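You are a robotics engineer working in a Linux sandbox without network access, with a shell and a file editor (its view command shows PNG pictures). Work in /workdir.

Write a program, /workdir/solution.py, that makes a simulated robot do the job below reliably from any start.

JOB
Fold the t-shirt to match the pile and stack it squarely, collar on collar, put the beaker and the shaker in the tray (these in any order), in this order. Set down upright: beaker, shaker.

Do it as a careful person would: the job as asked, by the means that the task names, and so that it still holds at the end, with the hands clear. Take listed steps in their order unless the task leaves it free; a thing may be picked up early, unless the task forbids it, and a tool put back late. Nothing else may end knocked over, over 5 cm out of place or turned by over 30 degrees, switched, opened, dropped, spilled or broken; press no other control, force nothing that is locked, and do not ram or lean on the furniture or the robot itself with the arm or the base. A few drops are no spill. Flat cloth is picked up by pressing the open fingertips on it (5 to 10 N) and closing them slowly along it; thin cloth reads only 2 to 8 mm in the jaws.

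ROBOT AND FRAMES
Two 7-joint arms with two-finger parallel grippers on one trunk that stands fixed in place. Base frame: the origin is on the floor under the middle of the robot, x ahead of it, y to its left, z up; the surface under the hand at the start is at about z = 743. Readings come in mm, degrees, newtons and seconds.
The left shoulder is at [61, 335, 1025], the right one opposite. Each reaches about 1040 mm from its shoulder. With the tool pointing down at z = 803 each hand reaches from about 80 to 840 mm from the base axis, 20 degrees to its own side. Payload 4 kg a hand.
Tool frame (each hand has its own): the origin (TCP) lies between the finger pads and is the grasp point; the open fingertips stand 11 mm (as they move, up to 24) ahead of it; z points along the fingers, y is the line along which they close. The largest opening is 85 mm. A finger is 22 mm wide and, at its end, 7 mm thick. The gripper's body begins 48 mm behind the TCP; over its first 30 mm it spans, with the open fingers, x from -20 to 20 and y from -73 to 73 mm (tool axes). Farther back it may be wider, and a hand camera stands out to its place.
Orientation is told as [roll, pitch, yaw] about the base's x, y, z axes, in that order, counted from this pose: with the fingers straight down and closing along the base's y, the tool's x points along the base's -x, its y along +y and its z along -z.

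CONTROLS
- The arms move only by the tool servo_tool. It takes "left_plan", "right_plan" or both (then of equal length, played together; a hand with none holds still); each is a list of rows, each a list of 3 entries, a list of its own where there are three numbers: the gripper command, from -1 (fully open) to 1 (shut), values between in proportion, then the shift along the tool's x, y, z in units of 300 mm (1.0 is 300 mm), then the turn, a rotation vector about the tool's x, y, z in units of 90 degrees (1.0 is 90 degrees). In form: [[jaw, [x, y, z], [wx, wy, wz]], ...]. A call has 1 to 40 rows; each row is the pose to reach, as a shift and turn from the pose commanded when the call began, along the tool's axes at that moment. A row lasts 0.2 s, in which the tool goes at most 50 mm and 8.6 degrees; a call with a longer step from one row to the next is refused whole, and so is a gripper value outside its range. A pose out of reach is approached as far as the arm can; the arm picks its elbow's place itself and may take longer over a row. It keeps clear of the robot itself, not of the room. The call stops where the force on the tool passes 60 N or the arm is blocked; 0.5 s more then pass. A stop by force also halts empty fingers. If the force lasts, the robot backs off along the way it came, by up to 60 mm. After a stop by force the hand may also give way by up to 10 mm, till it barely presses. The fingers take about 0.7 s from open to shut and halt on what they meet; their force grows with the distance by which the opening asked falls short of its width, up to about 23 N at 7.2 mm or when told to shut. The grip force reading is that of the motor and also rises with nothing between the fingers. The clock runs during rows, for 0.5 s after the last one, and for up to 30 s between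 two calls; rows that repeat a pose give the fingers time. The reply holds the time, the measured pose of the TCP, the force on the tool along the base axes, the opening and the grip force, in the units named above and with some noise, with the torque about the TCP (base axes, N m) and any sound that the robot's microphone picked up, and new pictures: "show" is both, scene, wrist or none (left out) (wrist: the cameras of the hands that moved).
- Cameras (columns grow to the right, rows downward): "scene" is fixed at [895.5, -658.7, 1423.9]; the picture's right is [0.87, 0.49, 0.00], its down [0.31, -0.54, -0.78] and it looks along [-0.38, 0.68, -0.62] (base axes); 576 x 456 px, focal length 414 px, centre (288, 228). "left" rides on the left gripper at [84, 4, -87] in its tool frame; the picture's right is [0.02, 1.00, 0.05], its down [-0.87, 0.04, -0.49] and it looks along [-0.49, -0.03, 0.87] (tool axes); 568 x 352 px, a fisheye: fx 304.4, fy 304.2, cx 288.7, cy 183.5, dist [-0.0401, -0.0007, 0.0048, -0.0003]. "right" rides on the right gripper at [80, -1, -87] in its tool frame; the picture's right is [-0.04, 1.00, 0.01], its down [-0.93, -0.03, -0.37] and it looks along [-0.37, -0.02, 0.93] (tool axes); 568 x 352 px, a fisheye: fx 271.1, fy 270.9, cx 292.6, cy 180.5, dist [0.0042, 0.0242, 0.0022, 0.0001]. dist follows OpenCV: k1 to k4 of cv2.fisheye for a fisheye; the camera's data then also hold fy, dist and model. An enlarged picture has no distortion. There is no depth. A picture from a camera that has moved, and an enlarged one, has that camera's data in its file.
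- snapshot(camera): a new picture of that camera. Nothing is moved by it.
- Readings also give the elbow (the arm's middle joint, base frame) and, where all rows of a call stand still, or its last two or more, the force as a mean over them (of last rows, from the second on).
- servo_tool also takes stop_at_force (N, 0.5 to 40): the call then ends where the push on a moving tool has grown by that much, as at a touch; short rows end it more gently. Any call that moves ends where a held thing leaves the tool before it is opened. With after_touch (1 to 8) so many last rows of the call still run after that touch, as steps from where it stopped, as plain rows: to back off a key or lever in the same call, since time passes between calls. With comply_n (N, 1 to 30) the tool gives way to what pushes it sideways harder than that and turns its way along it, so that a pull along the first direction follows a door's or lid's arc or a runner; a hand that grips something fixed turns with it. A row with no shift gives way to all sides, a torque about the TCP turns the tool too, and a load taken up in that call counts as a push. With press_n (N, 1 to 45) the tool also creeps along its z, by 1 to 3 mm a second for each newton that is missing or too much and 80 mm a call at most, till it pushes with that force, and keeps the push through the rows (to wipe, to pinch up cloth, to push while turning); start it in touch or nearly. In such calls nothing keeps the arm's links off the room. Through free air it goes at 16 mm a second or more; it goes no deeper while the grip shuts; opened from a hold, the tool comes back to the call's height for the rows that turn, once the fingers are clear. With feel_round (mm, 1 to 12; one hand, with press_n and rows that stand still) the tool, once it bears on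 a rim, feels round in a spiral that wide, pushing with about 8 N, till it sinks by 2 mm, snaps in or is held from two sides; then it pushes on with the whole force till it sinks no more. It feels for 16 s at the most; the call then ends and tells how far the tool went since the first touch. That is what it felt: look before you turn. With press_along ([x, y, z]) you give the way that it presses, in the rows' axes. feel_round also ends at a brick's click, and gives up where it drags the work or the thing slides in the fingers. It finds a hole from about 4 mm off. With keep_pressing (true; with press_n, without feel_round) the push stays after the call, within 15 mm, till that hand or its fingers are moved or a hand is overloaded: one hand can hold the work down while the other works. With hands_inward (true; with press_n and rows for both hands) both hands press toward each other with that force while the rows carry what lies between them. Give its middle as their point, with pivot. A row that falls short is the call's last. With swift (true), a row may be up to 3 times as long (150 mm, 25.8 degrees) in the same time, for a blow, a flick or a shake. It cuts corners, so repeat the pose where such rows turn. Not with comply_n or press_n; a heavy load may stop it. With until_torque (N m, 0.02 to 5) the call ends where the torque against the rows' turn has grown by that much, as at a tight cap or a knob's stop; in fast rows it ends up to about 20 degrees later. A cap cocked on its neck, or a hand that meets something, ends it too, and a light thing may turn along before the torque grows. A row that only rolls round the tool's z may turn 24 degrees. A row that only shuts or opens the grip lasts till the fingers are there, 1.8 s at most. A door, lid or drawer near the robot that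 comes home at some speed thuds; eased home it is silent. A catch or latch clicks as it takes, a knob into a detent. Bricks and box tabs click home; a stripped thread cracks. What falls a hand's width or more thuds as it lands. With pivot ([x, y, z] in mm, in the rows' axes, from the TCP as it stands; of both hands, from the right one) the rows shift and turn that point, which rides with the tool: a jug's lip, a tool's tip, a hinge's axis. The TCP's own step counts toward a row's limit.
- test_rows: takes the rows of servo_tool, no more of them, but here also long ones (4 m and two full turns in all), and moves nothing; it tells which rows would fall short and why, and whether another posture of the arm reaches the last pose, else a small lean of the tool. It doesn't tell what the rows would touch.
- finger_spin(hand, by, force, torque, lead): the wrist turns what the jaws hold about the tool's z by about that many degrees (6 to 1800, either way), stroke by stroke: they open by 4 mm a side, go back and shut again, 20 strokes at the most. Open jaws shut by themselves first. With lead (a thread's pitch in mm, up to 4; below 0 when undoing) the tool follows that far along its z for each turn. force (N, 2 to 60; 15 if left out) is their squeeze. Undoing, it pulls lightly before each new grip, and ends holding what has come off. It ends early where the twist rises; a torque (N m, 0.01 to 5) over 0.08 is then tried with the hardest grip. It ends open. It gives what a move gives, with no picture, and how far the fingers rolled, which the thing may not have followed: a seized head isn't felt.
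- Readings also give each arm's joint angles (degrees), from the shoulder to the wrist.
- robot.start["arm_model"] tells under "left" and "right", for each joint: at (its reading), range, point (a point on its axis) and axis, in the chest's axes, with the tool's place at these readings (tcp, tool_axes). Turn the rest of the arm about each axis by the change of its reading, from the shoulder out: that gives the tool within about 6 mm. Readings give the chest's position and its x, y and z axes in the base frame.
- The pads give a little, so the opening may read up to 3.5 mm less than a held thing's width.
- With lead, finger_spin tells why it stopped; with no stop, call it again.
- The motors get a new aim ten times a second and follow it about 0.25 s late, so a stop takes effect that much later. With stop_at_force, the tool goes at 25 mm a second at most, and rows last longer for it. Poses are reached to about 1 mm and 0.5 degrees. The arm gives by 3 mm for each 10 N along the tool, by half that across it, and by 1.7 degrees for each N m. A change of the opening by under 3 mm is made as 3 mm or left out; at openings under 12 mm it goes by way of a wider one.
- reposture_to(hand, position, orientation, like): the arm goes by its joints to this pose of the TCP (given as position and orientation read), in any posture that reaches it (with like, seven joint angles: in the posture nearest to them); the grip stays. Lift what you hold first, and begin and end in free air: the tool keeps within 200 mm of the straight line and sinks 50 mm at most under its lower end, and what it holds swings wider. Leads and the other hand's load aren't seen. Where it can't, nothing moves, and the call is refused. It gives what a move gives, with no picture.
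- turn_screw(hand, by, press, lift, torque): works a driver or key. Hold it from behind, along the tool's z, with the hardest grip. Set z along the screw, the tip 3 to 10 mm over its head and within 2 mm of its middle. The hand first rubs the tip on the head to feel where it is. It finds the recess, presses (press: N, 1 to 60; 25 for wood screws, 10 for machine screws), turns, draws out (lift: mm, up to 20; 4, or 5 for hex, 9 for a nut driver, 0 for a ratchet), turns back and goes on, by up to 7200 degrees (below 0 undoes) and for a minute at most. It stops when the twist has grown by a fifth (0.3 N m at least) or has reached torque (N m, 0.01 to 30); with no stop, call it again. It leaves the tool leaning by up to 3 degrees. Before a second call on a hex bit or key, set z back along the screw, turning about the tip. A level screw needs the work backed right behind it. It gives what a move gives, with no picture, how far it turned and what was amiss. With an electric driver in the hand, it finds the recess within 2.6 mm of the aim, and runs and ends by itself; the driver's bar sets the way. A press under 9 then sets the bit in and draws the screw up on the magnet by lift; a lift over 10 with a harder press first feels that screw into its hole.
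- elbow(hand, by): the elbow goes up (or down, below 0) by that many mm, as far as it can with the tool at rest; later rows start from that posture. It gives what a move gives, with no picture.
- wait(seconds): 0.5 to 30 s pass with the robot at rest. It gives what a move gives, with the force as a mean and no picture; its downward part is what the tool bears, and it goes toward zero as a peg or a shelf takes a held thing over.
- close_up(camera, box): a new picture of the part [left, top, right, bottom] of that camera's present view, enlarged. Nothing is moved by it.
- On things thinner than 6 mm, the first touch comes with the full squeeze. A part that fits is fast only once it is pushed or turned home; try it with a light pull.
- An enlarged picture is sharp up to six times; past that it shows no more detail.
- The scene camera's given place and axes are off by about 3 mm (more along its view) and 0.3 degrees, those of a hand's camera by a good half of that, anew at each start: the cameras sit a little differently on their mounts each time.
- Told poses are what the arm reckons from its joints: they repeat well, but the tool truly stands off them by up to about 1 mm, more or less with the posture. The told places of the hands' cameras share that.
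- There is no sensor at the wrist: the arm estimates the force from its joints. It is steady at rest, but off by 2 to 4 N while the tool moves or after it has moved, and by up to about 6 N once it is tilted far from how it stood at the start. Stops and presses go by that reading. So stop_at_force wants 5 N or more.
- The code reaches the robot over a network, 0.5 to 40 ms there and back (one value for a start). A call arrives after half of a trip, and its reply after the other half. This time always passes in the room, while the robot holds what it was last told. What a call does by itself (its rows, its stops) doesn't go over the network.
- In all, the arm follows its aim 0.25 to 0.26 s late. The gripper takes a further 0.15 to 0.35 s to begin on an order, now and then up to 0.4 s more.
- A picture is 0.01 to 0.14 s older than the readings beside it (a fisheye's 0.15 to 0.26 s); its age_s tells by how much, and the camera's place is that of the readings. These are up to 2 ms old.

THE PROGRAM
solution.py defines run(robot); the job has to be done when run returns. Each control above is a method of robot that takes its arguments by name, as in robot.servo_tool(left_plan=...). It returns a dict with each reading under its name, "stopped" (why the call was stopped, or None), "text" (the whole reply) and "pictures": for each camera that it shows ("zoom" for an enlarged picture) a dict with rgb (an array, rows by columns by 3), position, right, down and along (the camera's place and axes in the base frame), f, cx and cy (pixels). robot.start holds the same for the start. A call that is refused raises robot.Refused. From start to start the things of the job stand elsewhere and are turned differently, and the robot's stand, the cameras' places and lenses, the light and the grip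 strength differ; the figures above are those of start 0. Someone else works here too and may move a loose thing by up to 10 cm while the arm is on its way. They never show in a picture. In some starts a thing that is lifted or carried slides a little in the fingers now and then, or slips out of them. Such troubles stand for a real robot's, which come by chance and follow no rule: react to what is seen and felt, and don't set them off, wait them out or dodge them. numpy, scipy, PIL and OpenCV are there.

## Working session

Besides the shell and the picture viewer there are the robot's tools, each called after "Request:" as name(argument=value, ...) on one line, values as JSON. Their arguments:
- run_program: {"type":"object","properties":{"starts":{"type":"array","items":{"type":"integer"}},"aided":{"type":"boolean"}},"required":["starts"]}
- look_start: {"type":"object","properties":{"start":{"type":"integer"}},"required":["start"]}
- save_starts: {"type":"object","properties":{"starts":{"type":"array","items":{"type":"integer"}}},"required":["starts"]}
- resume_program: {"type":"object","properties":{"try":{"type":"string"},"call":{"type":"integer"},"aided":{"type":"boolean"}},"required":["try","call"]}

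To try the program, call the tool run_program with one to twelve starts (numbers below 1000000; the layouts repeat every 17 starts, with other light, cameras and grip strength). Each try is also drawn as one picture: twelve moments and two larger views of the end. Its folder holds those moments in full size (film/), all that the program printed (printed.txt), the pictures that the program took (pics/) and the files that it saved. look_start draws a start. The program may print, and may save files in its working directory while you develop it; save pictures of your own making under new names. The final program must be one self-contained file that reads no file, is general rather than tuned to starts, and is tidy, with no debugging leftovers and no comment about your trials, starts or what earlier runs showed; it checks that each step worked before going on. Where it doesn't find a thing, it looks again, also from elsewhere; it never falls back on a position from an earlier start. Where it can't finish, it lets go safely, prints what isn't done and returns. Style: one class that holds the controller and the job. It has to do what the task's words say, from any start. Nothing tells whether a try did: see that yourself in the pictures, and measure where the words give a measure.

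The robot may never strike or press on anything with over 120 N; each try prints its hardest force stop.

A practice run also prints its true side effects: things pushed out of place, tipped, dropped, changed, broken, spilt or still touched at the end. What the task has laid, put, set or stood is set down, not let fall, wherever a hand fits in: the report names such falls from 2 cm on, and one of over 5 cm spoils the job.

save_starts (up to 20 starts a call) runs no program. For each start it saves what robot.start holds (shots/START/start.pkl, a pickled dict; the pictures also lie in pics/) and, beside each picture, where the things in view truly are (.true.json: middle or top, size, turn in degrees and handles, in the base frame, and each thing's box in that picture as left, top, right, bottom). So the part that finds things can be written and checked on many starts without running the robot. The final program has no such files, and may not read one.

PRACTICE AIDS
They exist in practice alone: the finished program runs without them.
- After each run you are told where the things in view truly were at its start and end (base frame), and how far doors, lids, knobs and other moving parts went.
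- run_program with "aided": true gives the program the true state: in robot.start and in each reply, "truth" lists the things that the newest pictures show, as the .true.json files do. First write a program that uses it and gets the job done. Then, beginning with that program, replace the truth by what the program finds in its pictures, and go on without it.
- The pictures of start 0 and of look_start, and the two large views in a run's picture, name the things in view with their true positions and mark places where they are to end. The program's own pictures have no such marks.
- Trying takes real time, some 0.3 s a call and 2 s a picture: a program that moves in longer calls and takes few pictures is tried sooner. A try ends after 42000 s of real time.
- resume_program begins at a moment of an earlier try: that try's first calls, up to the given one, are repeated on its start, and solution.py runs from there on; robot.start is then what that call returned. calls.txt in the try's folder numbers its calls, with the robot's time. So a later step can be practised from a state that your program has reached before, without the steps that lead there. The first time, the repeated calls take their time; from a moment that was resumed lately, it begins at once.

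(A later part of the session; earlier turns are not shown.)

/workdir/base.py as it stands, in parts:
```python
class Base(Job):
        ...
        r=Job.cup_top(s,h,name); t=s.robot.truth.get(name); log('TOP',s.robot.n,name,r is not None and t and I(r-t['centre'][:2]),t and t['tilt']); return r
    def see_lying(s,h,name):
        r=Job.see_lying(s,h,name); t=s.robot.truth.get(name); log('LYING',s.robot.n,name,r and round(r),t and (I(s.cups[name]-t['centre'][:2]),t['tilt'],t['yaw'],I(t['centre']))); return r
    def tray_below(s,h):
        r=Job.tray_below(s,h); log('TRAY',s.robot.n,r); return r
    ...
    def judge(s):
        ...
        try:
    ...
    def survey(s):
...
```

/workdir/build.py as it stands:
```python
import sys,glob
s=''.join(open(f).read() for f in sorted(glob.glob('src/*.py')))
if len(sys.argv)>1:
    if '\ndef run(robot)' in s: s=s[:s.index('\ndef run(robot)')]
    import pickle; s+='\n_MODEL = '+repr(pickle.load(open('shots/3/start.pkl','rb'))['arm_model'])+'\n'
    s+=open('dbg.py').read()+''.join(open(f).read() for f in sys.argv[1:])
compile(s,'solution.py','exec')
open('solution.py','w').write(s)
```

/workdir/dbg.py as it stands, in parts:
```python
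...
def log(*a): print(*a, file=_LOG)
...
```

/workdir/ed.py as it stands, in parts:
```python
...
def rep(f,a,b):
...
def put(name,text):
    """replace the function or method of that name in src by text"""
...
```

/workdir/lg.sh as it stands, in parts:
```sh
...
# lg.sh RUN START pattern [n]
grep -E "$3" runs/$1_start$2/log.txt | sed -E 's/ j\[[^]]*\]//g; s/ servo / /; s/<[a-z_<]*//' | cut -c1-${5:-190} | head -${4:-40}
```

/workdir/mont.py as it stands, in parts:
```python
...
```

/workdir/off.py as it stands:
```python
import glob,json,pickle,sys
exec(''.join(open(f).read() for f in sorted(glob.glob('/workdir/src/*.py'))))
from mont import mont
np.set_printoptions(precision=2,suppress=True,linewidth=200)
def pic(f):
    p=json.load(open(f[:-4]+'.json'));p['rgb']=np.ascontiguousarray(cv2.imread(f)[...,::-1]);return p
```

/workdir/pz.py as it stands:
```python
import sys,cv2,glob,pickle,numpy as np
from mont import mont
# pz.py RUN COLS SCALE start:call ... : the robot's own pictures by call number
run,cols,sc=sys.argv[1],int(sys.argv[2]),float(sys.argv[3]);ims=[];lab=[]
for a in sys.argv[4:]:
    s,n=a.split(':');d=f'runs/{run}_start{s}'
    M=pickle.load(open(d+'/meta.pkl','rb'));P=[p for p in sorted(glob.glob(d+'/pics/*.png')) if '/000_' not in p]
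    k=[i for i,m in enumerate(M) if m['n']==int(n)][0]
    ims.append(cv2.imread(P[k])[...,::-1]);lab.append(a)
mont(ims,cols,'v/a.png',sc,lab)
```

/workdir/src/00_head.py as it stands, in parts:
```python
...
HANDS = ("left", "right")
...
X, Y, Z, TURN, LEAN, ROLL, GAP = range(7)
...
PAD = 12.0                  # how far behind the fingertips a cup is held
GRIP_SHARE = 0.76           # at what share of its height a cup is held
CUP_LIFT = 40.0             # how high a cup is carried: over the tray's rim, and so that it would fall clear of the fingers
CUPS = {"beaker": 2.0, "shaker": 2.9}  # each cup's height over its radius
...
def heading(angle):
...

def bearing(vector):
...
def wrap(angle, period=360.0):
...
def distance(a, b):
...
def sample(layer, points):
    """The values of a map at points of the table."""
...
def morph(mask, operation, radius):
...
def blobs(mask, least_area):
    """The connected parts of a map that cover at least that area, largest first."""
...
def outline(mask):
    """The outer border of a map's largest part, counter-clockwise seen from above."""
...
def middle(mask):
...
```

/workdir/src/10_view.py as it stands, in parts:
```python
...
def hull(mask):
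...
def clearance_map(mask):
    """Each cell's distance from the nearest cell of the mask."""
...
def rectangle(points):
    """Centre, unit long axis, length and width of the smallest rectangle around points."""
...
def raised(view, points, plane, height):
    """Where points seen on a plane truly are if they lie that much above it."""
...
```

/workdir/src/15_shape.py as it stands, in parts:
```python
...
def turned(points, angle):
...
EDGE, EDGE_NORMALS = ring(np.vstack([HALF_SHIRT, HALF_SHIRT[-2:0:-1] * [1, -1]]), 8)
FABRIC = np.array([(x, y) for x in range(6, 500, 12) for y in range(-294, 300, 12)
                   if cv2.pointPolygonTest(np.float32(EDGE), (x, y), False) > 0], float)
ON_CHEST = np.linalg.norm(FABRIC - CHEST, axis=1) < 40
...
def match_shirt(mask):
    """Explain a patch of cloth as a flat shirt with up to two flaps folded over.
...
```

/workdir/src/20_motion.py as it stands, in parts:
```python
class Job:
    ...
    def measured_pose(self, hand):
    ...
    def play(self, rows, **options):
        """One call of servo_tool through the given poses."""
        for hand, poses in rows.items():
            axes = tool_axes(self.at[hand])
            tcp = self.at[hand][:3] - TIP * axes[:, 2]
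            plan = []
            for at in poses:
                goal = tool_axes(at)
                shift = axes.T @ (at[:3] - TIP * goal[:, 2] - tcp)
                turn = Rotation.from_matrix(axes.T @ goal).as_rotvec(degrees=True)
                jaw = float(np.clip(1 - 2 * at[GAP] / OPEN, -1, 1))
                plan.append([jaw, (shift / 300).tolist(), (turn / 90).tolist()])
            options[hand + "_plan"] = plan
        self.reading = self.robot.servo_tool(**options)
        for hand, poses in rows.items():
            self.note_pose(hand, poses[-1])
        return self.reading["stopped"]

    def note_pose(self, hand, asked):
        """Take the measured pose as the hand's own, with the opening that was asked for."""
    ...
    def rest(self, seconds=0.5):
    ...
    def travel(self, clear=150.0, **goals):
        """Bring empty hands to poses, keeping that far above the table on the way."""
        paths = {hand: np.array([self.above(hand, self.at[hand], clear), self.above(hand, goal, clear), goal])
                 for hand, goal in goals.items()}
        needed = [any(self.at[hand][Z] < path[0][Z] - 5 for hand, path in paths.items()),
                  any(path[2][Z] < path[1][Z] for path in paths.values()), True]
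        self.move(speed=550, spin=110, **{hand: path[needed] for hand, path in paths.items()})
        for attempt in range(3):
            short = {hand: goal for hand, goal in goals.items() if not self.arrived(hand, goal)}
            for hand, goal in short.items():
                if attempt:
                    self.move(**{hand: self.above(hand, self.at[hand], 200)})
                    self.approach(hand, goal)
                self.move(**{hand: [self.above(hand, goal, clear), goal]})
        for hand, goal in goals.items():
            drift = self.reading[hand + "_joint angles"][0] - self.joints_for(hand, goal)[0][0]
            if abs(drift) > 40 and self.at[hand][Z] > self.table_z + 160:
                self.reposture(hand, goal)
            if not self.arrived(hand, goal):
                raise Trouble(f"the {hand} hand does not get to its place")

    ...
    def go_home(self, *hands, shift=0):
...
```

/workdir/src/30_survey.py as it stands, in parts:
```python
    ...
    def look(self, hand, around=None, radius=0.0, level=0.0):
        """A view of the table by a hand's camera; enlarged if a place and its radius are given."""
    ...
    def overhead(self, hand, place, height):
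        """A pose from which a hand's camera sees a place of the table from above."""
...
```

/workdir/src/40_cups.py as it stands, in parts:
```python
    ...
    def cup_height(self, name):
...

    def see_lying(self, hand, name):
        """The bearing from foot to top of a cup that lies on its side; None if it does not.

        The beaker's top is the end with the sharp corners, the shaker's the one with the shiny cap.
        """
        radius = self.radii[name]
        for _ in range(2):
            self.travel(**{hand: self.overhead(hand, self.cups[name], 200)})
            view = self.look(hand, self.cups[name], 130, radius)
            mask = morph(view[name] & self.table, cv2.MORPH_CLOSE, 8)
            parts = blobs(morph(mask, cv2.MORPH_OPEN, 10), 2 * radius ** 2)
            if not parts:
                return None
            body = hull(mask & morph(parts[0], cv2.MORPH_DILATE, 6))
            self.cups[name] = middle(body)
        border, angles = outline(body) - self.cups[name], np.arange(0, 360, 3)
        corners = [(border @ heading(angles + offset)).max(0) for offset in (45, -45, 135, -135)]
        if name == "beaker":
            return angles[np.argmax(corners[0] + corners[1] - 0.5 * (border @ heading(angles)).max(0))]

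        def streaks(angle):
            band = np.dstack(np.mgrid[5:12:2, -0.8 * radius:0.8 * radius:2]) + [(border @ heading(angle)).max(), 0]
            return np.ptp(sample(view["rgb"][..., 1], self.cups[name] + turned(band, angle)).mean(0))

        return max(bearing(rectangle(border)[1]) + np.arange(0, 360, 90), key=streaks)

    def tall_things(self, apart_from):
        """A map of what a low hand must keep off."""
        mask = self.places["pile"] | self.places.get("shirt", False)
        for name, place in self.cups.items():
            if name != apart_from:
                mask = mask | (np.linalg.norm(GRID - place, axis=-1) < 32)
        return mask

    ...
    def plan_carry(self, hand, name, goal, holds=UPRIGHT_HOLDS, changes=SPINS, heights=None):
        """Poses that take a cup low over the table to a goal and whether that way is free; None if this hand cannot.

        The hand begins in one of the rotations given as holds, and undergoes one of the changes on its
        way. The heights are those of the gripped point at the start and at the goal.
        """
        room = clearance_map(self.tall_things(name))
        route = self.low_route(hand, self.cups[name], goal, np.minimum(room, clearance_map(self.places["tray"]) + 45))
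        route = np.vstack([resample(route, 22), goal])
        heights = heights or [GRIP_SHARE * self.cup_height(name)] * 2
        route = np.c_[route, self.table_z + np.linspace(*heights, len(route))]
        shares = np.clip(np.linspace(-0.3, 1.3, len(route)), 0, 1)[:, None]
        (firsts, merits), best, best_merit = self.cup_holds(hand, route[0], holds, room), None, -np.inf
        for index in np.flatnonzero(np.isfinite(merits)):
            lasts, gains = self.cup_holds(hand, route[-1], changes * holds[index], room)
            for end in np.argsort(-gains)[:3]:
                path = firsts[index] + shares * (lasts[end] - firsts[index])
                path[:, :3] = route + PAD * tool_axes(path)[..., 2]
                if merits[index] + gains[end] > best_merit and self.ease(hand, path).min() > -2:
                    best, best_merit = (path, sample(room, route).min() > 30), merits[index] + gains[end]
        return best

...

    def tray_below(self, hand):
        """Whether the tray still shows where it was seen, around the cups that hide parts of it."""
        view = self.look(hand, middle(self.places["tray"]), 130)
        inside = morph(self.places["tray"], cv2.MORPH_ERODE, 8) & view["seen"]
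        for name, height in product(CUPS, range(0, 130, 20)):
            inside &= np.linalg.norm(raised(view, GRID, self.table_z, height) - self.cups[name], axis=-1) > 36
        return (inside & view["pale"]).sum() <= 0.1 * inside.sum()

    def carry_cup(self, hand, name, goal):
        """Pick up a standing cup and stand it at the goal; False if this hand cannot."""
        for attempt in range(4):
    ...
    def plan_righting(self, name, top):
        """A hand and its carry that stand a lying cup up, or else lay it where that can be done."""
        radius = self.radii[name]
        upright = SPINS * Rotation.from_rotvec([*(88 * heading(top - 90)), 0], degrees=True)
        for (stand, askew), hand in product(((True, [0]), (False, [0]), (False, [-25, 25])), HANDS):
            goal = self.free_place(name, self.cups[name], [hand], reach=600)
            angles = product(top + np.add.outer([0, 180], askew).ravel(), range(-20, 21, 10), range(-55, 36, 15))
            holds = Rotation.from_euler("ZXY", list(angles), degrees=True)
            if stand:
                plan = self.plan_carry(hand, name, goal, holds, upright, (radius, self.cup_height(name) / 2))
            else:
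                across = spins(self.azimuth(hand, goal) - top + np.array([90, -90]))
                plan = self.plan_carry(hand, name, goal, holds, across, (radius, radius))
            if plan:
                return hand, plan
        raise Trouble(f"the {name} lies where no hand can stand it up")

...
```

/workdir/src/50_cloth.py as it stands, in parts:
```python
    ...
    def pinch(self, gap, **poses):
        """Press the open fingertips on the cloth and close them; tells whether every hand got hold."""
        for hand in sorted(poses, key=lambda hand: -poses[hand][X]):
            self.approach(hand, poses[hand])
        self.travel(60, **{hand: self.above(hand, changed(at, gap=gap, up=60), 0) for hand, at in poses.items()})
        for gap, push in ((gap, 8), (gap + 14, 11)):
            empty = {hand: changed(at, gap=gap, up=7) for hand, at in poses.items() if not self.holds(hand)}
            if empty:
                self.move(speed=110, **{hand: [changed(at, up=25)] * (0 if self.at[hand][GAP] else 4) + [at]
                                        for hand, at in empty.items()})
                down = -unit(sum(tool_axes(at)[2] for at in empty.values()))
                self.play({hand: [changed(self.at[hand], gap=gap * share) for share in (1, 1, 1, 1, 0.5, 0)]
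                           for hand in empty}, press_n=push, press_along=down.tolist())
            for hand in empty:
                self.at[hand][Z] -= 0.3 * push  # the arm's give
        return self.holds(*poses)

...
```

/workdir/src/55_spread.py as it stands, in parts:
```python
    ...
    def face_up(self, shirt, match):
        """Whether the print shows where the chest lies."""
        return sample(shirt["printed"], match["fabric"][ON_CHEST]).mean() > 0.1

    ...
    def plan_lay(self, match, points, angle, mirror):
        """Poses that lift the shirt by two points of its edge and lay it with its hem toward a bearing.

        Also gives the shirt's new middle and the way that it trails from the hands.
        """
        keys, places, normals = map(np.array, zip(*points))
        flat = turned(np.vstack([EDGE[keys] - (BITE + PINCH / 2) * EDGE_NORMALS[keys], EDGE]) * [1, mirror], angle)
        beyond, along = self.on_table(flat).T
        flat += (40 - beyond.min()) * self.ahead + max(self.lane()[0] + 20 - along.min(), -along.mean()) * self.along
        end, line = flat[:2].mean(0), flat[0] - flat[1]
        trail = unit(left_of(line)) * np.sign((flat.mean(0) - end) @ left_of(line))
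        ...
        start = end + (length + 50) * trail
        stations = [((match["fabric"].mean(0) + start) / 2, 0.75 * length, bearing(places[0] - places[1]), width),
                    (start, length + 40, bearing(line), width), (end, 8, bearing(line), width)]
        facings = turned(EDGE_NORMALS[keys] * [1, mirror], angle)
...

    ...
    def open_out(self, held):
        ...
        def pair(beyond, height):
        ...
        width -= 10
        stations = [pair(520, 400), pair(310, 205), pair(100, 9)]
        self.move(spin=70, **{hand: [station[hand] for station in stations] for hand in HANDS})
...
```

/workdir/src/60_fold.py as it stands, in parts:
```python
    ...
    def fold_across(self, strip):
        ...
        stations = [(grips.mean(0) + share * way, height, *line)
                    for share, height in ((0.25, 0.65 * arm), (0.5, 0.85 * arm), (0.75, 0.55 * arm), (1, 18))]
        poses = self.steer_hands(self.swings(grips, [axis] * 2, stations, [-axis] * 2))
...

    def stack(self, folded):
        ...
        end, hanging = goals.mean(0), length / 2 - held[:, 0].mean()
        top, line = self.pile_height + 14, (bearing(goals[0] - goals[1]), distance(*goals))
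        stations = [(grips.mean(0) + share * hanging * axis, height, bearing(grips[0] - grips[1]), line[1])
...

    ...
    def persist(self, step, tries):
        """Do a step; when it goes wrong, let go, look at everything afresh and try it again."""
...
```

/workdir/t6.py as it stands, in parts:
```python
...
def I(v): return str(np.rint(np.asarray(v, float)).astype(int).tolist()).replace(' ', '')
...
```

```bash
cd /workdir && cl(){ sed -E 's/ F\[[^]]*\]//g; s/<[a-z_<]*//' | cut -c1-170; }; grep -B9 -m1 "hand does not get" runs/016_start2/log.txt | cl; grep -B8 -m1 "did not get" runs/016_start1/log.txt | grep -v wait| cl; grep -A14 "LYING 77" runs/016_start2/log.txt | grep -v wait | cl; python pz.py 016 5 0.5 0:320 1:216 5:152 12:204 2:241 0:91 0:168 0:225 2:77 2:98
```

```text
CUP shaker ('[-3,-1]', '0') 0
#148 servo travel w213 t293.7 R[796,268] h95.2 [40,45,0] g84.4 j[31,80,-44,26,54,38,-15]
#149 servo travel w213 t295.3 R[792,265] h74.5 [40,43,0] g84.4 j[31,81,-46,25,55,39,-14] STOP stopped in row 3 (right hand): the arm was blocked; the commanded pose is no
#150 servo travel w214 t297.3 R[785,259] h200.9 [40,43,0] g84.4 j[32,72,-47,22,50,50,-10]
#151 repos reposture w217 t301.5 R[798,268] h170.2 [40,45,0] g84.4 j[38,72,-3,21,2,42,2]
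#152 servo travel w217 t302.4 R[797,267] h96.6 [40,45,0] g84.4 j[38,75,-2,28,2,32,0]
#153 servo travel w218 t304.3 R[795,264] h206.4 [40,45,0] g84.4 j[38,69,-3,21,2,44,1]
#154 repos reposture w219 t305.2 R[799,268] h170.5 [40,45,0] g84.4 j[38,72,-3,21,2,42,2]
#155 servo travel w219 t306.1 R[796,267] h94.7 [40,45,0] g84.4 j[38,75,-3,28,2,33,1]
TROUBLE the right hand does not get to its place
#96 servo put_cup w137 t194.3 L[556,92] h58.3 [143,-34,-12] g53.1 j[62,43,44,124,49,-23,126]
#97 servo put_cup w141 t198.1 L[549,93] h55.0 [32,9,-6] g53.1 j[51,43,36,98,148,-39,147]
#98 servo put_cup w143 t200.0 L[550,89] h57.9 [-16,28,-4] g53.1 j[27,34,1,117,174,1,176]
#100 servo put_cup w147 t204.7 L[551,89] h27.1 [-16,28,-4] g53.1 j[27,39,0,118,174,6,176] STOP stopped in row 16 (left hand): the force on the tool changed by as much as 
#101 servo put_cup w149 t206.5 L[550,89] h26.9 [-16,28,-4] g72.9 j[27,39,0,118,174,5,176]
#103 servo put_cup w150 t209.4 L[549,90] h149.6 [-16,28,-4] g72.9 j[31,23,5,112,175,-16,175]
TROUBLE the beaker did not get to its place
LYING 77 beaker 270 ('[-1,-1]', 86, 85.0, '[538,33,758]')
#78 servo travel w109 t153.8 R[373,-342] h520.4 [0,30,0] g85.2 j[-5,-20,0,88,-2,82,4]
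#79 repos reposture w112 t159.3 L[536,39] h170.0 [-90,-35,0] g85.2 j[45,61,-2,39,26,105,46]
#80 servo travel w112 t160.2 L[538,39] h87.0 [-90,-35,0] g85.2 j[45,66,-2,45,26,96,41]
#81 servo grip_cup w114 t163.6 L[537,40] h17.8 [-90,-35,0] g85.2 j[45,71,-2,46,25,90,38]
#82 servo grip_cup w116 t165.9 L[537,40] h18.4 [-90,-35,0] g58.8 j[45,71,-2,46,25,90,38]
#83 servo set_gap w117 t166.6 L[537,40] h18.4 [-90,-35,0] g58.8 j[45,71,-2,46,25,90,38]
#84 servo put_cup w118 t167.9 L[537,40] h59.9 [-90,-35,0] g58.8 j[44,68,-2,46,25,94,40]
#85 servo put_cup w121 t171.6 L[542,33] h60.4 [2,38,0] g58.8 j[75,48,42,115,-16,0,-37]
#86 servo put_cup w122 t173.0 L[545,35] h61.9 [20,53,0] g58.8 j[97,73,66,107,-30,17,-57]
#88 servo put_cup w127 t178.4 L[545,35] h21.1 [20,53,0] g57.6 j[96,78,63,106,-33,15,-60] STOP stopped in row 20 (left hand): the force on the tool changed by as much as w
#89 servo put_cup w128 t180.6 L[545,35] h22.1 [20,53,0] g78.8 j[96,78,63,106,-33,15,-60]
#91 servo put_cup w131 t185.0 L[544,35] h150.0 [20,53,0] g78.8 j[96,56,62,107,10,22,-85]
```

View /workdir/v/a.png

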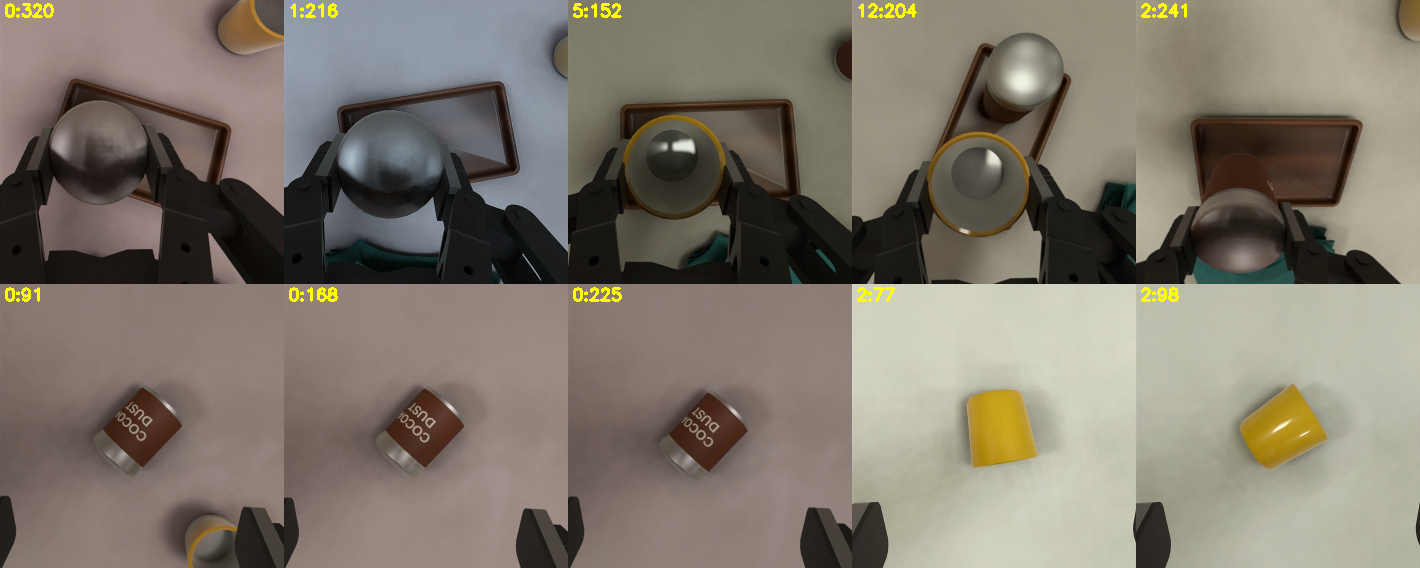

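```bash
cd /workdir && grep -E "^#(14[0-9]|15[0-5]) " runs/016_start2/log.txt | sed -E 's/<[a-z_<]*//' | cut -c1-300; sed -n '148,153p' runs/016_start2/calls.txt | cut -c1-300
```

```text
#140 repos reposture w205 t284.5 R[373,-342] h519.8 [0,30,0] g84.4 F[-0.5  1.4 -0.4] j[-6,-20,-1,88,-2,82,5]
#141 wait rest w206 t285.5 L[520,303] h520.7 [0,30,1] g85.2 F[ 1.2  0.1 -0.6] j[33,-1,26,74,4,78,-6] R[373,-342] h519.7 [0,30,0] g84.4 F[-0.4  1.3 -0.4] j[-6,-20,-1,88,-2,82,5]
#142 snaps look w207
#143 snaps look w207
#144 servo travel w208 t286.5 L[518,302] h520.9 [0,30,0] g85.2 F[ 1.5 -0.1 -0.1] j[33,-2,27,74,4,78,-6]
#145 servo travel w210 t290.4 R[599,170] h174.5 [-13,25,0] g84.4 F[-2.5  0.4 -1.9] j[44,60,-28,41,49,78,-79]
#146 wait rest w211 t291.4 L[518,301] h520.7 [0,30,0] g85.2 F[ 1.9  0.4 -0.8] j[33,-2,26,74,4,78,-6] R[599,170] h174.5 [-13,25,0] g84.4 F[-2.5  0.4 -1.8] j[44,60,-28,41,49,78,-79]
#147 close look w211
#148 servo travel w213 t293.7 R[796,268] h95.2 [40,45,0] g84.4 F[-2.4  2.7 -2. ] j[31,80,-44,26,54,38,-15]
#149 servo travel w213 t295.3 R[792,265] h74.5 [40,43,0] g84.4 F[-3.2  1.2 -1. ] j[31,81,-46,25,55,39,-14] STOP stopped in row 3 (right hand): the arm was blocked; the commanded pose is now the measured one
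#150 servo travel w214 t297.3 R[785,259] h200.9 [40,43,0] g84.4 F[-1.  -0.3  0.3] j[32,72,-47,22,50,50,-10]
#151 repos reposture w217 t301.5 R[798,268] h170.2 [40,45,0] g84.4 F[-0.5  0.9 -1.4] j[38,72,-3,21,2,42,2]
#152 servo travel w217 t302.4 R[797,267] h96.6 [40,45,0] g84.4 F[-0.3  0.6 -2.1] j[38,75,-2,28,2,32,0]
#153 servo travel w218 t304.3 R[795,264] h206.4 [40,45,0] g84.4 F[ 0.8 -0.1 -0.7] j[38,69,-3,21,2,44,1]
#154 repos reposture w219 t305.2 R[799,268] h170.5 [40,45,0] g84.4 F[-1.2  1.4  0.7] j[38,72,-3,21,2,42,2]
#155 servo travel w219 t306.1 R[796,267] h94.7 [40,45,0] g84.4 F[-0.7  1.6 -2. ] j[38,75,-3,28,2,33,1]
148 293.7 s servo_tool
149 295.3 s servo_tool
150 297.3 s servo_tool
151 301.5 s reposture_to
152 302.4 s servo_tool
153 304.3 s servo_tool
```

```bash
cd /workdir && cat > p5.py <<'E'
from ed import *
put('tray_below','''
    def tray_below(self, hand):
        """Whether the tray's rim still shows where it was seen, around the cups that hide parts of it."""
        view = self.look(hand, middle(self.places["tray"]), 130)
        rim = outline(self.places["tray"])
        for place, height in product(self.cups.values(), range(0, 130, 20)):
            rim = rim[np.linalg.norm(raised(view, rim, self.table_z, height) - place, axis=-1) > 36]
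        misses = sample(clearance_map(view["brown"]), rim[sample(view["seen"], rim)]) > 9
        return misses.sum() <= 0.3 * len(misses)
''')
put('see_lying','''
    def see_lying(self, hand, name):
        """The bearing from foot to top of a cup that lies on its side; None if it does not.

        The beaker's top is the end with the sharp corners, the shaker's the one with the shiny cap.
        """
        radius = self.radii[name]
        for _ in range(2):
            self.travel(**{hand: self.overhead(hand, self.cups[name], 200)})
            view = self.look(hand, self.cups[name], 130, radius)
            mask = view[name] | (view["brown"] & (clearance_map(self.places["tray"]) > 16) & (name == "shaker"))
            mask = morph(mask & self.table & ~self.tall_things(name), cv2.MORPH_CLOSE, 12)
            parts = blobs(morph(mask, cv2.MORPH_OPEN, 12), 1.8 * radius ** 2)
            if not parts:
                return None
            body = hull(mask & morph(parts[0], cv2.MORPH_DILATE, 10))
            centre = self.cups[name] = middle(body)
        border = outline(body) - centre

        def extent(angle):
            return (border @ heading(angle)).max()

        def streaks(angle):
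            band = np.dstack(np.mgrid[5:12:2, -0.8 * radius:0.8 * radius:2]) + [extent(angle), 0]
            return np.ptp(sample(view["rgb"][..., 1], centre + turned(band, angle)).mean(0))

        if name == "beaker":
            top = max(range(0, 360, 3), key=lambda angle: extent(angle + 45) + extent(angle - 45) - extent(angle) / 2)
        else:
            top = max(bearing(rectangle(border)[1]) + np.arange(0, 360, 90), key=streaks)
        self.cups[name] = centre + (LYING_SHARE * self.cup_height(name) - extent(top + 180)) * heading(top)
        return top
''')
rep('40','(radius, self.cup_height(name) / 2)','(radius, LYING_SHARE * self.cup_height(name))')
rep('00','''GRIP_SHARE = 0.76           # at what share of its height a cup is held
''','''GRIP_SHARE = 0.76           # at what share of its height a standing cup is held
LYING_SHARE = 0.6           # and one that has fallen over
''')
rep('40','''            for end in np.argsort(-gains)[:3]:''','''            gains -= np.abs(lasts[:, TURN] - firsts[index, TURN]) / 20
            for end in np.argsort(-gains)[:3]:''')
rep('20','''        for hand, poses in rows.items():
            self.note_pose(hand, poses[-1])
        return self.reading["stopped"]
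''','''        stopped = self.reading["stopped"]
        if not stopped and options.get("swift") and any(
                distance(self.measured_pose(hand)[:3], poses[-1][:3]) > 6 for hand, poses in rows.items()):
            self.rest()  # a stretched arm overshoots for a moment
        for hand, poses in rows.items():
            self.note_pose(hand, poses[-1])
        return stopped
''')
rep('20','speed=550, spin=110','speed=450, spin=110')
rep('50','self.at[hand][Z] -= 0.3 * push','self.at[hand][Z] -= 0.65 * push')
rep('55','(end, 8, bearing(line), width)','(end, 6, bearing(line), width)')
rep('55','pair(100, 9)','pair(100, 7)')
rep('60','(1, 18))]','(1, 16))]')
rep('60','self.pile_height + 14','self.pile_height + 12')
E
python p5.py; cat > e6.py <<'E'
class Dev(Base):
    def main(s):
        s.survey()
        T=s.robot.truth;p=T['folded teal t-shirt']
        s.rng=np.random.default_rng(int(abs(p['centre'][0]*1000+p['centre'][1])))
        c=lambda *a:a[s.rng.integers(len(a))]
        s.WIPE=c(5,8); s.DEEP=c(48,58); s.STAIR=c(2,12); k=c(160,174); s.SHOULDER=np.array([52+(k-160)*0.636,k])
        log('VARIANT',s.WIPE,s.DEEP,s.STAIR,k)
        s.persist(s.clear_the_table,4)
        s.persist(s.fold_and_stack,2)
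        s.judge()
        s.persist(s.fill_tray,4); s.go_home(*HANDS)
    def lies_ready(s,shirt,b,lays):
        neck,angle=b['neck'],b['angle'];m=shirt['mask']
        missing = sample(clearance_map(m), neck + turned(EDGE, angle))
        extra = cKDTree(np.vstack([EDGE, FABRIC])).query(turned(outline(m) - neck, -angle))[0]
        if m.sum()*4>115000: log('NOTE',I([missing[np.abs(EDGE[:, 1]) < 80].max(),missing[np.abs(EDGE[:, 1]) < 160].max(),missing.max(),extra.max(),wrap(angle-bearing(s.ahead))]))
        r=Base.lies_ready(s,shirt,b,lays)
        if not r and _time.time()-_T0>2700: raise Exception('time')
        return r
E
cat > t10.py <<'E'
from off import *
from multiprocessing import Pool
def f(p):
    d=np.load(p); m=d['mask']; b=match_shirt(m)
    if b['score']<0.3: return ''
    pr=morph(hull(m),cv2.MORPH_ERODE,6)&~(m&~d['printed'])
    return f"{p.split('start')[1].replace('/see',':')[:-4]} {sample(d['printed'],b['fabric'][ON_CHEST]).mean():.2f}>{sample(pr,b['fabric'][ON_CHEST]).mean():.2f} f{b['folds'][len(EDGE):][ON_CHEST].mean():.1f}; " if sample(pr,b['fabric'][ON_CHEST]).any() or b['folds'][len(EDGE):][ON_CHEST].any() else ''
print(''.join(Pool(8).map(f,[p for p in sorted(glob.glob('runs/015_start*/see*.npz')) if np.load(p)['mask'].sum()*4>85000])))
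E
python t10.py; python t6.py 3 | cut -c1-100; python build.py base.py e6.py
```

```text
1:094 0.03>0.71 f0.8; 1:109 0.82>0.82 f0.0; 10:275 0.00>0.68 f0.8; 10:290 0.79>0.79 f0.0; 13:092 0.00>0.68 f0.9; 13:107 0.74>0.74 f0.0; 14:127 0.38>0.38 f0.0; 2:098 0.00>0.76 f0.8; 2:113 0.76>0.76 f0.0; 3:096 0.00>0.68 f0.9; 3:111 0.82>0.82 f0.0; 3:124 0.00>0.15 f0.7; 3:139 0.65>0.65 f0.0; 4:092 0.00>0.85 f0.8; 4:107 0.71>0.71 f0.0; 5:113 0.00>0.68 f0.9; 5:127 0.74>0.74 f0.0; 7:265 0.03>0.65 f0.8; 7:280 0.82>0.82 f0.0; 9:134 0.79>0.79 f0.0; 
3 | _flat l[-25,8][-115,0] r[40,8][-50,0] | _over l[-2,30][-2,30] r[-2,8][-2,15] | _over l[-2,30][-2
```

```bash
cd /workdir && python - <<'E'
from ed import *
rep('55','[ON_CHEST]).mean() > 0.1','[ON_CHEST]).mean() > 0.28')
E
python build.py base.py e6.py
```

```text
(no output)
```

Request:
run_program(starts=[0,1,2,3,5,8,9,11,12,13,15,16], aided=true)

```text
start 0: the program ran to its end; ended at 766 s after 470 calls; force stops 0; side effects: none; picture: runs/017_start0/film.png
truly, at the start (base frame, mm): teal t-shirt middle [475.0, 452.0, 776.0], its own corners (two of the hem, then the upper outer ends) [[474.0, 404.0, 744.0], [449.0, 466.0, 744.0], [413.0, 526.0, 744.0], [535.0, 402.0, 744.0]], the middle of its top edge [453.0, 483.0, 795.0], 18% lying open; beaker middle [627.0, 324.0, 773.0], turned -146.0 degrees; tray top [701.0, -247.0, 748.0], turned -99.0 degrees; shaker middle [686.0, 497.0, 779.0], turned -111.0 degrees; folded teal t-shirt middle [482.0, -285.0, 774.0], turned -84.0 degrees; folded teal t-shirt middle [494.0, -278.0, 753.0], turned -87.0 degrees
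truly, at the end (base frame, mm): teal t-shirt middle [571.0, 127.0, 747.0], its own corners (two of the hem, then the upper outer ends) [[777.0, 261.0, 745.0], [786.0, -14.0, 754.0], [496.0, -96.0, 750.0], [492.0, 350.0, 753.0]], the middle of its top edge [381.0, 131.0, 745.0], 93% lying open; beaker middle [696.0, -282.0, 777.0], turned -96.0 degrees; tray top [702.0, -247.0, 748.0], turned -99.0 degrees; shaker middle [707.0, -210.0, 784.0], turned -179.0 degrees

start 1: the program ran to its end; ended at 806 s after 440 calls; force stops 0; side effects: none; picture: runs/017_start1/film.png
truly, at the start (base frame, mm): teal t-shirt middle [473.0, 432.0, 777.0], its own corners (two of the hem, then the upper outer ends) [[442.0, 395.0, 745.0], [461.0, 459.0, 745.0], [468.0, 529.0, 745.0], [489.0, 356.0, 744.0]], the middle of its top edge [474.0, 470.0, 795.0], 18% lying open; beaker middle [609.0, 349.0, 771.0], turned 33.0 degrees; tray top [759.0, -273.0, 748.0], turned -65.0 degrees; shaker middle [740.0, 248.0, 782.0], turned 101.0 degrees; folded teal t-shirt middle [545.0, -305.0, 774.0], turned -81.0 degrees; folded teal t-shirt middle [554.0, -299.0, 753.0], turned -84.0 degrees
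truly, at the end (base frame, mm): teal t-shirt middle [597.0, 86.0, 747.0], its own corners (two of the hem, then the upper outer ends) [[793.0, 261.0, 745.0], [830.0, -28.0, 750.0], [522.0, -161.0, 753.0], [483.0, 288.0, 744.0]], the middle of its top edge [401.0, 65.0, 745.0], 97% lying open; beaker middle [747.0, -238.0, 776.0], turned 23.0 degrees; tray top [759.0, -273.0, 748.0], turned -65.0 degrees; shaker middle [775.0, -306.0, 787.0], turned 143.0 degrees

start 2: the program ran to its end; ended at 537 s after 243 calls; force stops 0; side effects: none; picture: runs/017_start2/film.png
truly, at the start (base frame, mm): teal t-shirt middle [582.0, 338.0, 764.0], its own corners (two of the hem, then the upper outer ends) [[553.0, 299.0, 732.0], [569.0, 363.0, 732.0], [574.0, 433.0, 732.0], [602.0, 262.0, 732.0]], the middle of its top edge [582.0, 376.0, 783.0], 19% lying open; beaker middle [707.0, 174.0, 760.0], turned 42.0 degrees; tray top [606.0, -423.0, 736.0], turned -102.0 degrees; shaker middle [795.0, 263.0, 771.0], turned 44.0 degrees; folded teal t-shirt middle [424.0, -380.0, 762.0], turned -99.0 degrees; folded teal t-shirt middle [437.0, -377.0, 741.0], turned -102.0 degrees
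truly, at the end (base frame, mm): teal t-shirt middle [606.0, -52.0, 736.0], its own corners (two of the hem, then the upper outer ends) [[851.0, 50.0, 752.0], [796.0, -235.0, 736.0], [472.0, -251.0, 735.0], [569.0, 109.0, 732.0]], the middle of its top edge [407.0, -14.0, 732.0], 92% lying open; beaker middle [717.0, -562.0, 760.0], turned 22.0 degrees; tray top [606.0, -423.0, 736.0], turned -102.0 degrees; shaker middle [747.0, -439.0, 771.0], turned 24.0 degrees
e Exception('time')
                                        ^^^^^^^^^^^^^^^^^^^^^^^
Exception: time

start 3: the program ran to its end; ended at 756 s after 419 calls; force stops 0; side effects: none; picture: runs/017_start3/film.png
truly, at the start (base frame, mm): teal t-shirt middle [455.0, 174.0, 777.0], its own corners (two of the hem, then the upper outer ends) [[425.0, 136.0, 745.0], [442.0, 200.0, 745.0], [449.0, 270.0, 745.0], [473.0, 98.0, 744.0]], the middle of its top edge [456.0, 212.0, 795.0], 18% lying open; beaker middle [641.0, 331.0, 772.0], turned 57.0 degrees; tray top [661.0, -432.0, 748.0], turned -72.0 degrees; shaker middle [621.0, 55.0, 780.0], turned -51.0 degrees; folded teal t-shirt middle [438.0, -470.0, 774.0], turned -89.0 degrees; folded teal t-shirt middle [448.0, -465.0, 753.0], turned -92.0 degrees
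truly, at the end (base frame, mm): teal t-shirt middle [419.0, -472.0, 799.0], its own corners (two of the hem, then the upper outer ends) [[514.0, -418.0, 816.0], [523.0, -528.0, 805.0], [417.0, -520.0, 804.0], [398.0, -461.0, 791.0]], the middle of its top edge [511.0, -459.0, 792.0], 27% lying open; beaker middle [648.0, -396.0, 777.0], turned 86.0 degrees; tray top [661.0, -432.0, 748.0], turned -72.0 degrees; shaker middle [671.0, -470.0, 785.0], turned 31.0 degrees

start 5: the program ran to its end; ended at 607 s after 294 calls; force stops 0; side effects: none; picture: runs/017_start5/film.png
truly, at the start (base frame, mm): teal t-shirt middle [579.0, 180.0, 778.0], its own corners (two of the hem, then the upper outer ends) [[563.0, 134.0, 746.0], [558.0, 201.0, 746.0], [541.0, 269.0, 746.0], [621.0, 114.0, 745.0]], the middle of its top edge [567.0, 216.0, 796.0], 18% lying open; beaker middle [752.0, 394.0, 770.0], turned 89.0 degrees; tray top [766.0, -434.0, 749.0], turned -96.0 degrees; shaker middle [701.0, 236.0, 780.0], turned 171.0 degrees; folded teal t-shirt middle [569.0, -484.0, 775.0], turned -90.0 degrees; folded teal t-shirt middle [579.0, -481.0, 754.0], turned -93.0 degrees; tray middle [766.0, -434.0, 752.0], turned -96.0 degrees
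truly, at the end (base frame, mm): teal t-shirt middle [584.0, 9.0, 753.0], its own corners (two of the hem, then the upper outer ends) [[517.0, 6.0, 746.0], [515.0, 239.0, 749.0], [738.0, 128.0, 746.0], [517.0, -239.0, 752.0]], the middle of its top edge [686.0, -116.0, 746.0], 56% lying open; beaker middle [912.0, -419.0, 770.0], turned 38.0 degrees; tray top [766.0, -434.0, 749.0], turned -96.0 degrees; shaker middle [840.0, -611.0, 780.0], turned 90.0 degrees
e Exception('time')
                                        ^^^^^^^^^^^^^^^^^^^^^^^
Exception: time

start 8: the program ran to its end; ended at 547 s after 225 calls; force stops 0; side effects: none; picture: runs/017_start8/film.png
truly, at the start (base frame, mm): teal t-shirt middle [377.0, 296.0, 770.0], its own corners (two of the hem, then the upper outer ends) [[372.0, 247.0, 738.0], [352.0, 311.0, 738.0], [320.0, 373.0, 738.0], [433.0, 241.0, 737.0]], the middle of its top edge [357.0, 328.0, 788.0], 19% lying open; beaker middle [563.0, 474.0, 766.0], turned 26.0 degrees; tray top [621.0, -367.0, 741.0], turned -97.0 degrees; shaker middle [552.0, 297.0, 775.0], turned 108.0 degrees; tray middle [621.0, -367.0, 744.0], turned -97.0 degrees; folded teal t-shirt middle [412.0, -407.0, 767.0], turned -84.0 degrees; folded teal t-shirt middle [421.0, -403.0, 746.0], turned -86.0 degrees
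truly, at the end (base frame, mm): teal t-shirt middle [500.0, 78.0, 743.0], its own corners (two of the hem, then the upper outer ends) [[338.0, 271.0, 749.0], [599.0, 314.0, 743.0], [746.0, 3.0, 745.0], [311.0, -50.0, 742.0]], the middle of its top edge [526.0, -117.0, 745.0], 87% lying open; beaker middle [770.0, -338.0, 766.0], turned -4.0 degrees; tray top [621.0, -367.0, 741.0], turned -97.0 degrees; shaker middle [767.0, -467.0, 775.0], turned 57.0 degrees
e Exception('time')
                                        ^^^^^^^^^^^^^^^^^^^^^^^
Exception: time

start 9: the program ran to its end; ended at 677 s after 332 calls; force stops 0; side effects: none; picture: runs/017_start9/film.png
truly, at the start (base frame, mm): teal t-shirt middle [448.0, 167.0, 764.0], its own corners (two of the hem, then the upper outer ends) [[442.0, 119.0, 733.0], [424.0, 183.0, 732.0], [394.0, 247.0, 733.0], [502.0, 111.0, 732.0]], the middle of its top edge [429.0, 200.0, 783.0], 18% lying open; beaker middle [526.0, 297.0, 757.0], turned 75.0 degrees; tray top [774.0, -459.0, 736.0], turned -75.0 degrees; shaker middle [607.0, 30.0, 768.0], turned 117.0 degrees; folded teal t-shirt middle [572.0, -479.0, 762.0], turned -78.0 degrees; folded teal t-shirt middle [582.0, -474.0, 741.0], turned -80.0 degrees
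truly, at the end (base frame, mm): teal t-shirt middle [556.0, -480.0, 782.0], its own corners (two of the hem, then the upper outer ends) [[663.0, -432.0, 796.0], [661.0, -520.0, 788.0], [551.0, -429.0, 782.0], [576.0, -509.0, 783.0]], the middle of its top edge [652.0, -476.0, 785.0], 26% lying open; beaker middle [762.0, -421.0, 762.0], turned 50.0 degrees; tray top [774.0, -459.0, 736.0], turned -75.0 degrees; shaker middle [783.0, -496.0, 773.0], turned 158.0 degrees

start 11: the program ran to its end; ended at 544 s after 280 calls; force stops 0; side effects: none; picture: runs/017_start11/film.png
truly, at the start (base frame, mm): teal t-shirt middle [545.0, 381.0, 772.0], its own corners (two of the hem, then the upper outer ends) [[522.0, 339.0, 740.0], [528.0, 405.0, 740.0], [522.0, 475.0, 740.0], [576.0, 310.0, 740.0]], the middle of its top edge [539.0, 419.0, 791.0], 19% lying open; beaker middle [667.0, 288.0, 767.0], turned 90.0 degrees; tray top [766.0, -261.0, 743.0], turned -101.0 degrees; shaker middle [734.0, 458.0, 776.0], turned 163.0 degrees; folded teal t-shirt middle [533.0, -265.0, 770.0], turned -90.0 degrees; folded teal t-shirt middle [543.0, -261.0, 749.0], turned -93.0 degrees
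truly, at the end (base frame, mm): teal t-shirt middle [652.0, 138.0, 744.0], its own corners (two of the hem, then the upper outer ends) [[885.0, 247.0, 741.0], [842.0, -26.0, 753.0], [508.0, 72.0, 748.0], [586.0, 301.0, 750.0]], the middle of its top edge [466.0, 150.0, 740.0], 85% lying open; beaker middle [889.0, -366.0, 767.0], turned 50.0 degrees; tray top [766.0, -261.0, 743.0], turned -101.0 degrees; shaker middle [910.0, -244.0, 776.0], turned 123.0 degrees
e Exception('time')
                                        ^^^^^^^^^^^^^^^^^^^^^^^
Exception: time

start 12: the program ran to its end; ended at 988 s after 542 calls; force stops 0; side effects: none; picture: runs/017_start12/film.png
truly, at the start (base frame, mm): teal t-shirt middle [475.0, 448.0, 777.0], its own corners (two of the hem, then the upper outer ends) [[461.0, 401.0, 745.0], [454.0, 468.0, 745.0], [434.0, 535.0, 745.0], [520.0, 384.0, 744.0]], the middle of its top edge [462.0, 484.0, 795.0], 18% lying open; beaker middle [566.0, 268.0, 770.0], turned -37.0 degrees; tray top [763.0, -264.0, 748.0], turned -95.0 degrees; shaker middle [656.0, 459.0, 783.0], turned 65.0 degrees; folded teal t-shirt middle [535.0, -189.0, 775.0], turned -76.0 degrees; folded teal t-shirt middle [545.0, -182.0, 753.0], turned -79.0 degrees; tray middle [763.0, -264.0, 751.0], turned -95.0 degrees
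truly, at the end (base frame, mm): teal t-shirt middle [559.0, 205.0, 749.0], its own corners (two of the hem, then the upper outer ends) [[742.0, 373.0, 746.0], [807.0, 101.0, 748.0], [518.0, -16.0, 744.0], [437.0, 387.0, 744.0]], the middle of its top edge [369.0, 164.0, 745.0], 92% lying open; beaker middle [762.0, -301.0, 775.0], turned -86.0 degrees; tray top [763.0, -264.0, 748.0], turned -95.0 degrees; shaker middle [771.0, -227.0, 788.0], turned -65.0 degrees

start 13: the program ran to its end; ended at 592 s after 282 calls; force stops 0; side effects: none; picture: runs/017_start13/film.png
truly, at the start (base frame, mm): teal t-shirt middle [424.0, 287.0, 777.0], its own corners (two of the hem, then the upper outer ends) [[399.0, 245.0, 745.0], [408.0, 311.0, 745.0], [406.0, 381.0, 746.0], [451.0, 213.0, 745.0]], the middle of its top edge [420.0, 324.0, 796.0], 19% lying open; beaker middle [611.0, 234.0, 772.0], turned 33.0 degrees; tray top [606.0, -349.0, 749.0], turned -94.0 degrees; shaker middle [674.0, 361.0, 780.0], turned -138.0 degrees; folded teal t-shirt middle [390.0, -325.0, 775.0], turned -89.0 degrees; folded teal t-shirt middle [403.0, -319.0, 754.0], turned -91.0 degrees; tray middle [606.0, -349.0, 751.0], turned -94.0 degrees
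truly, at the end (base frame, mm): teal t-shirt middle [372.0, -327.0, 797.0], its own corners (two of the hem, then the upper outer ends) [[475.0, -258.0, 804.0], [473.0, -365.0, 794.0], [374.0, -345.0, 790.0], [372.0, -354.0, 807.0]], the middle of its top edge [468.0, -312.0, 800.0], 27% lying open; beaker middle [605.0, -385.0, 777.0], turned -76.0 degrees; tray top [606.0, -349.0, 749.0], turned -94.0 degrees; shaker middle [613.0, -314.0, 784.0], turned 170.0 degrees

start 15: the program ran to its end; ended at 701 s after 341 calls; force stops 0; side effects: none; picture: runs/017_start15/film.png
truly, at the start (base frame, mm): teal t-shirt middle [521.0, 445.0, 775.0], its own corners (two of the hem, then the upper outer ends) [[506.0, 399.0, 743.0], [501.0, 465.0, 743.0], [484.0, 534.0, 743.0], [563.0, 379.0, 742.0]], the middle of its top edge [510.0, 481.0, 793.0], 18% lying open; beaker middle [775.0, 289.0, 770.0], turned 6.0 degrees; tray top [750.0, -243.0, 746.0], turned -80.0 degrees; shaker middle [661.0, 382.0, 781.0], turned -11.0 degrees
truly, at the end (base frame, mm): teal t-shirt middle [517.0, -240.0, 794.0], its own corners (two of the hem, then the upper outer ends) [[616.0, -209.0, 794.0], [416.0, -148.0, 747.0], [534.0, -350.0, 785.0], [599.0, -265.0, 784.0]], the middle of its top edge [648.0, -248.0, 784.0], 32% lying open; beaker middle [757.0, -279.0, 774.0], turned 64.0 degrees; tray top [751.0, -243.0, 746.0], turned -80.0 degrees; shaker middle [742.0, -206.0, 786.0], turned -53.0 degrees

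start 16: the program ran to its end; ended at 549 s after 284 calls; force stops 0; side effects: none; picture: runs/017_start16/film.png
truly, at the start (base frame, mm): teal t-shirt middle [399.0, 292.0, 774.0], its own corners (two of the hem, then the upper outer ends) [[366.0, 256.0, 742.0], [389.0, 319.0, 742.0], [401.0, 388.0, 742.0], [411.0, 215.0, 742.0]], the middle of its top edge [403.0, 330.0, 793.0], 18% lying open; beaker middle [608.0, 256.0, 771.0], turned 132.0 degrees; tray top [620.0, -410.0, 745.0], turned -82.0 degrees; shaker middle [530.0, 246.0, 780.0], turned -142.0 degrees; folded teal t-shirt middle [425.0, -431.0, 772.0], turned -82.0 degrees; folded teal t-shirt middle [436.0, -424.0, 751.0], turned -84.0 degrees
truly, at the end (base frame, mm): teal t-shirt middle [398.0, -459.0, 801.0], its own corners (two of the hem, then the upper outer ends) [[384.0, -547.0, 754.0], [490.0, -469.0, 795.0], [396.0, -429.0, 791.0], [427.0, -361.0, 783.0]], the middle of its top edge [515.0, -458.0, 790.0], 28% lying open; beaker middle [618.0, -376.0, 776.0], turned 162.0 degrees; tray top [620.0, -410.0, 745.0], turned -82.0 degrees; shaker middle [625.0, -445.0, 785.0], turned -132.0 degrees
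```

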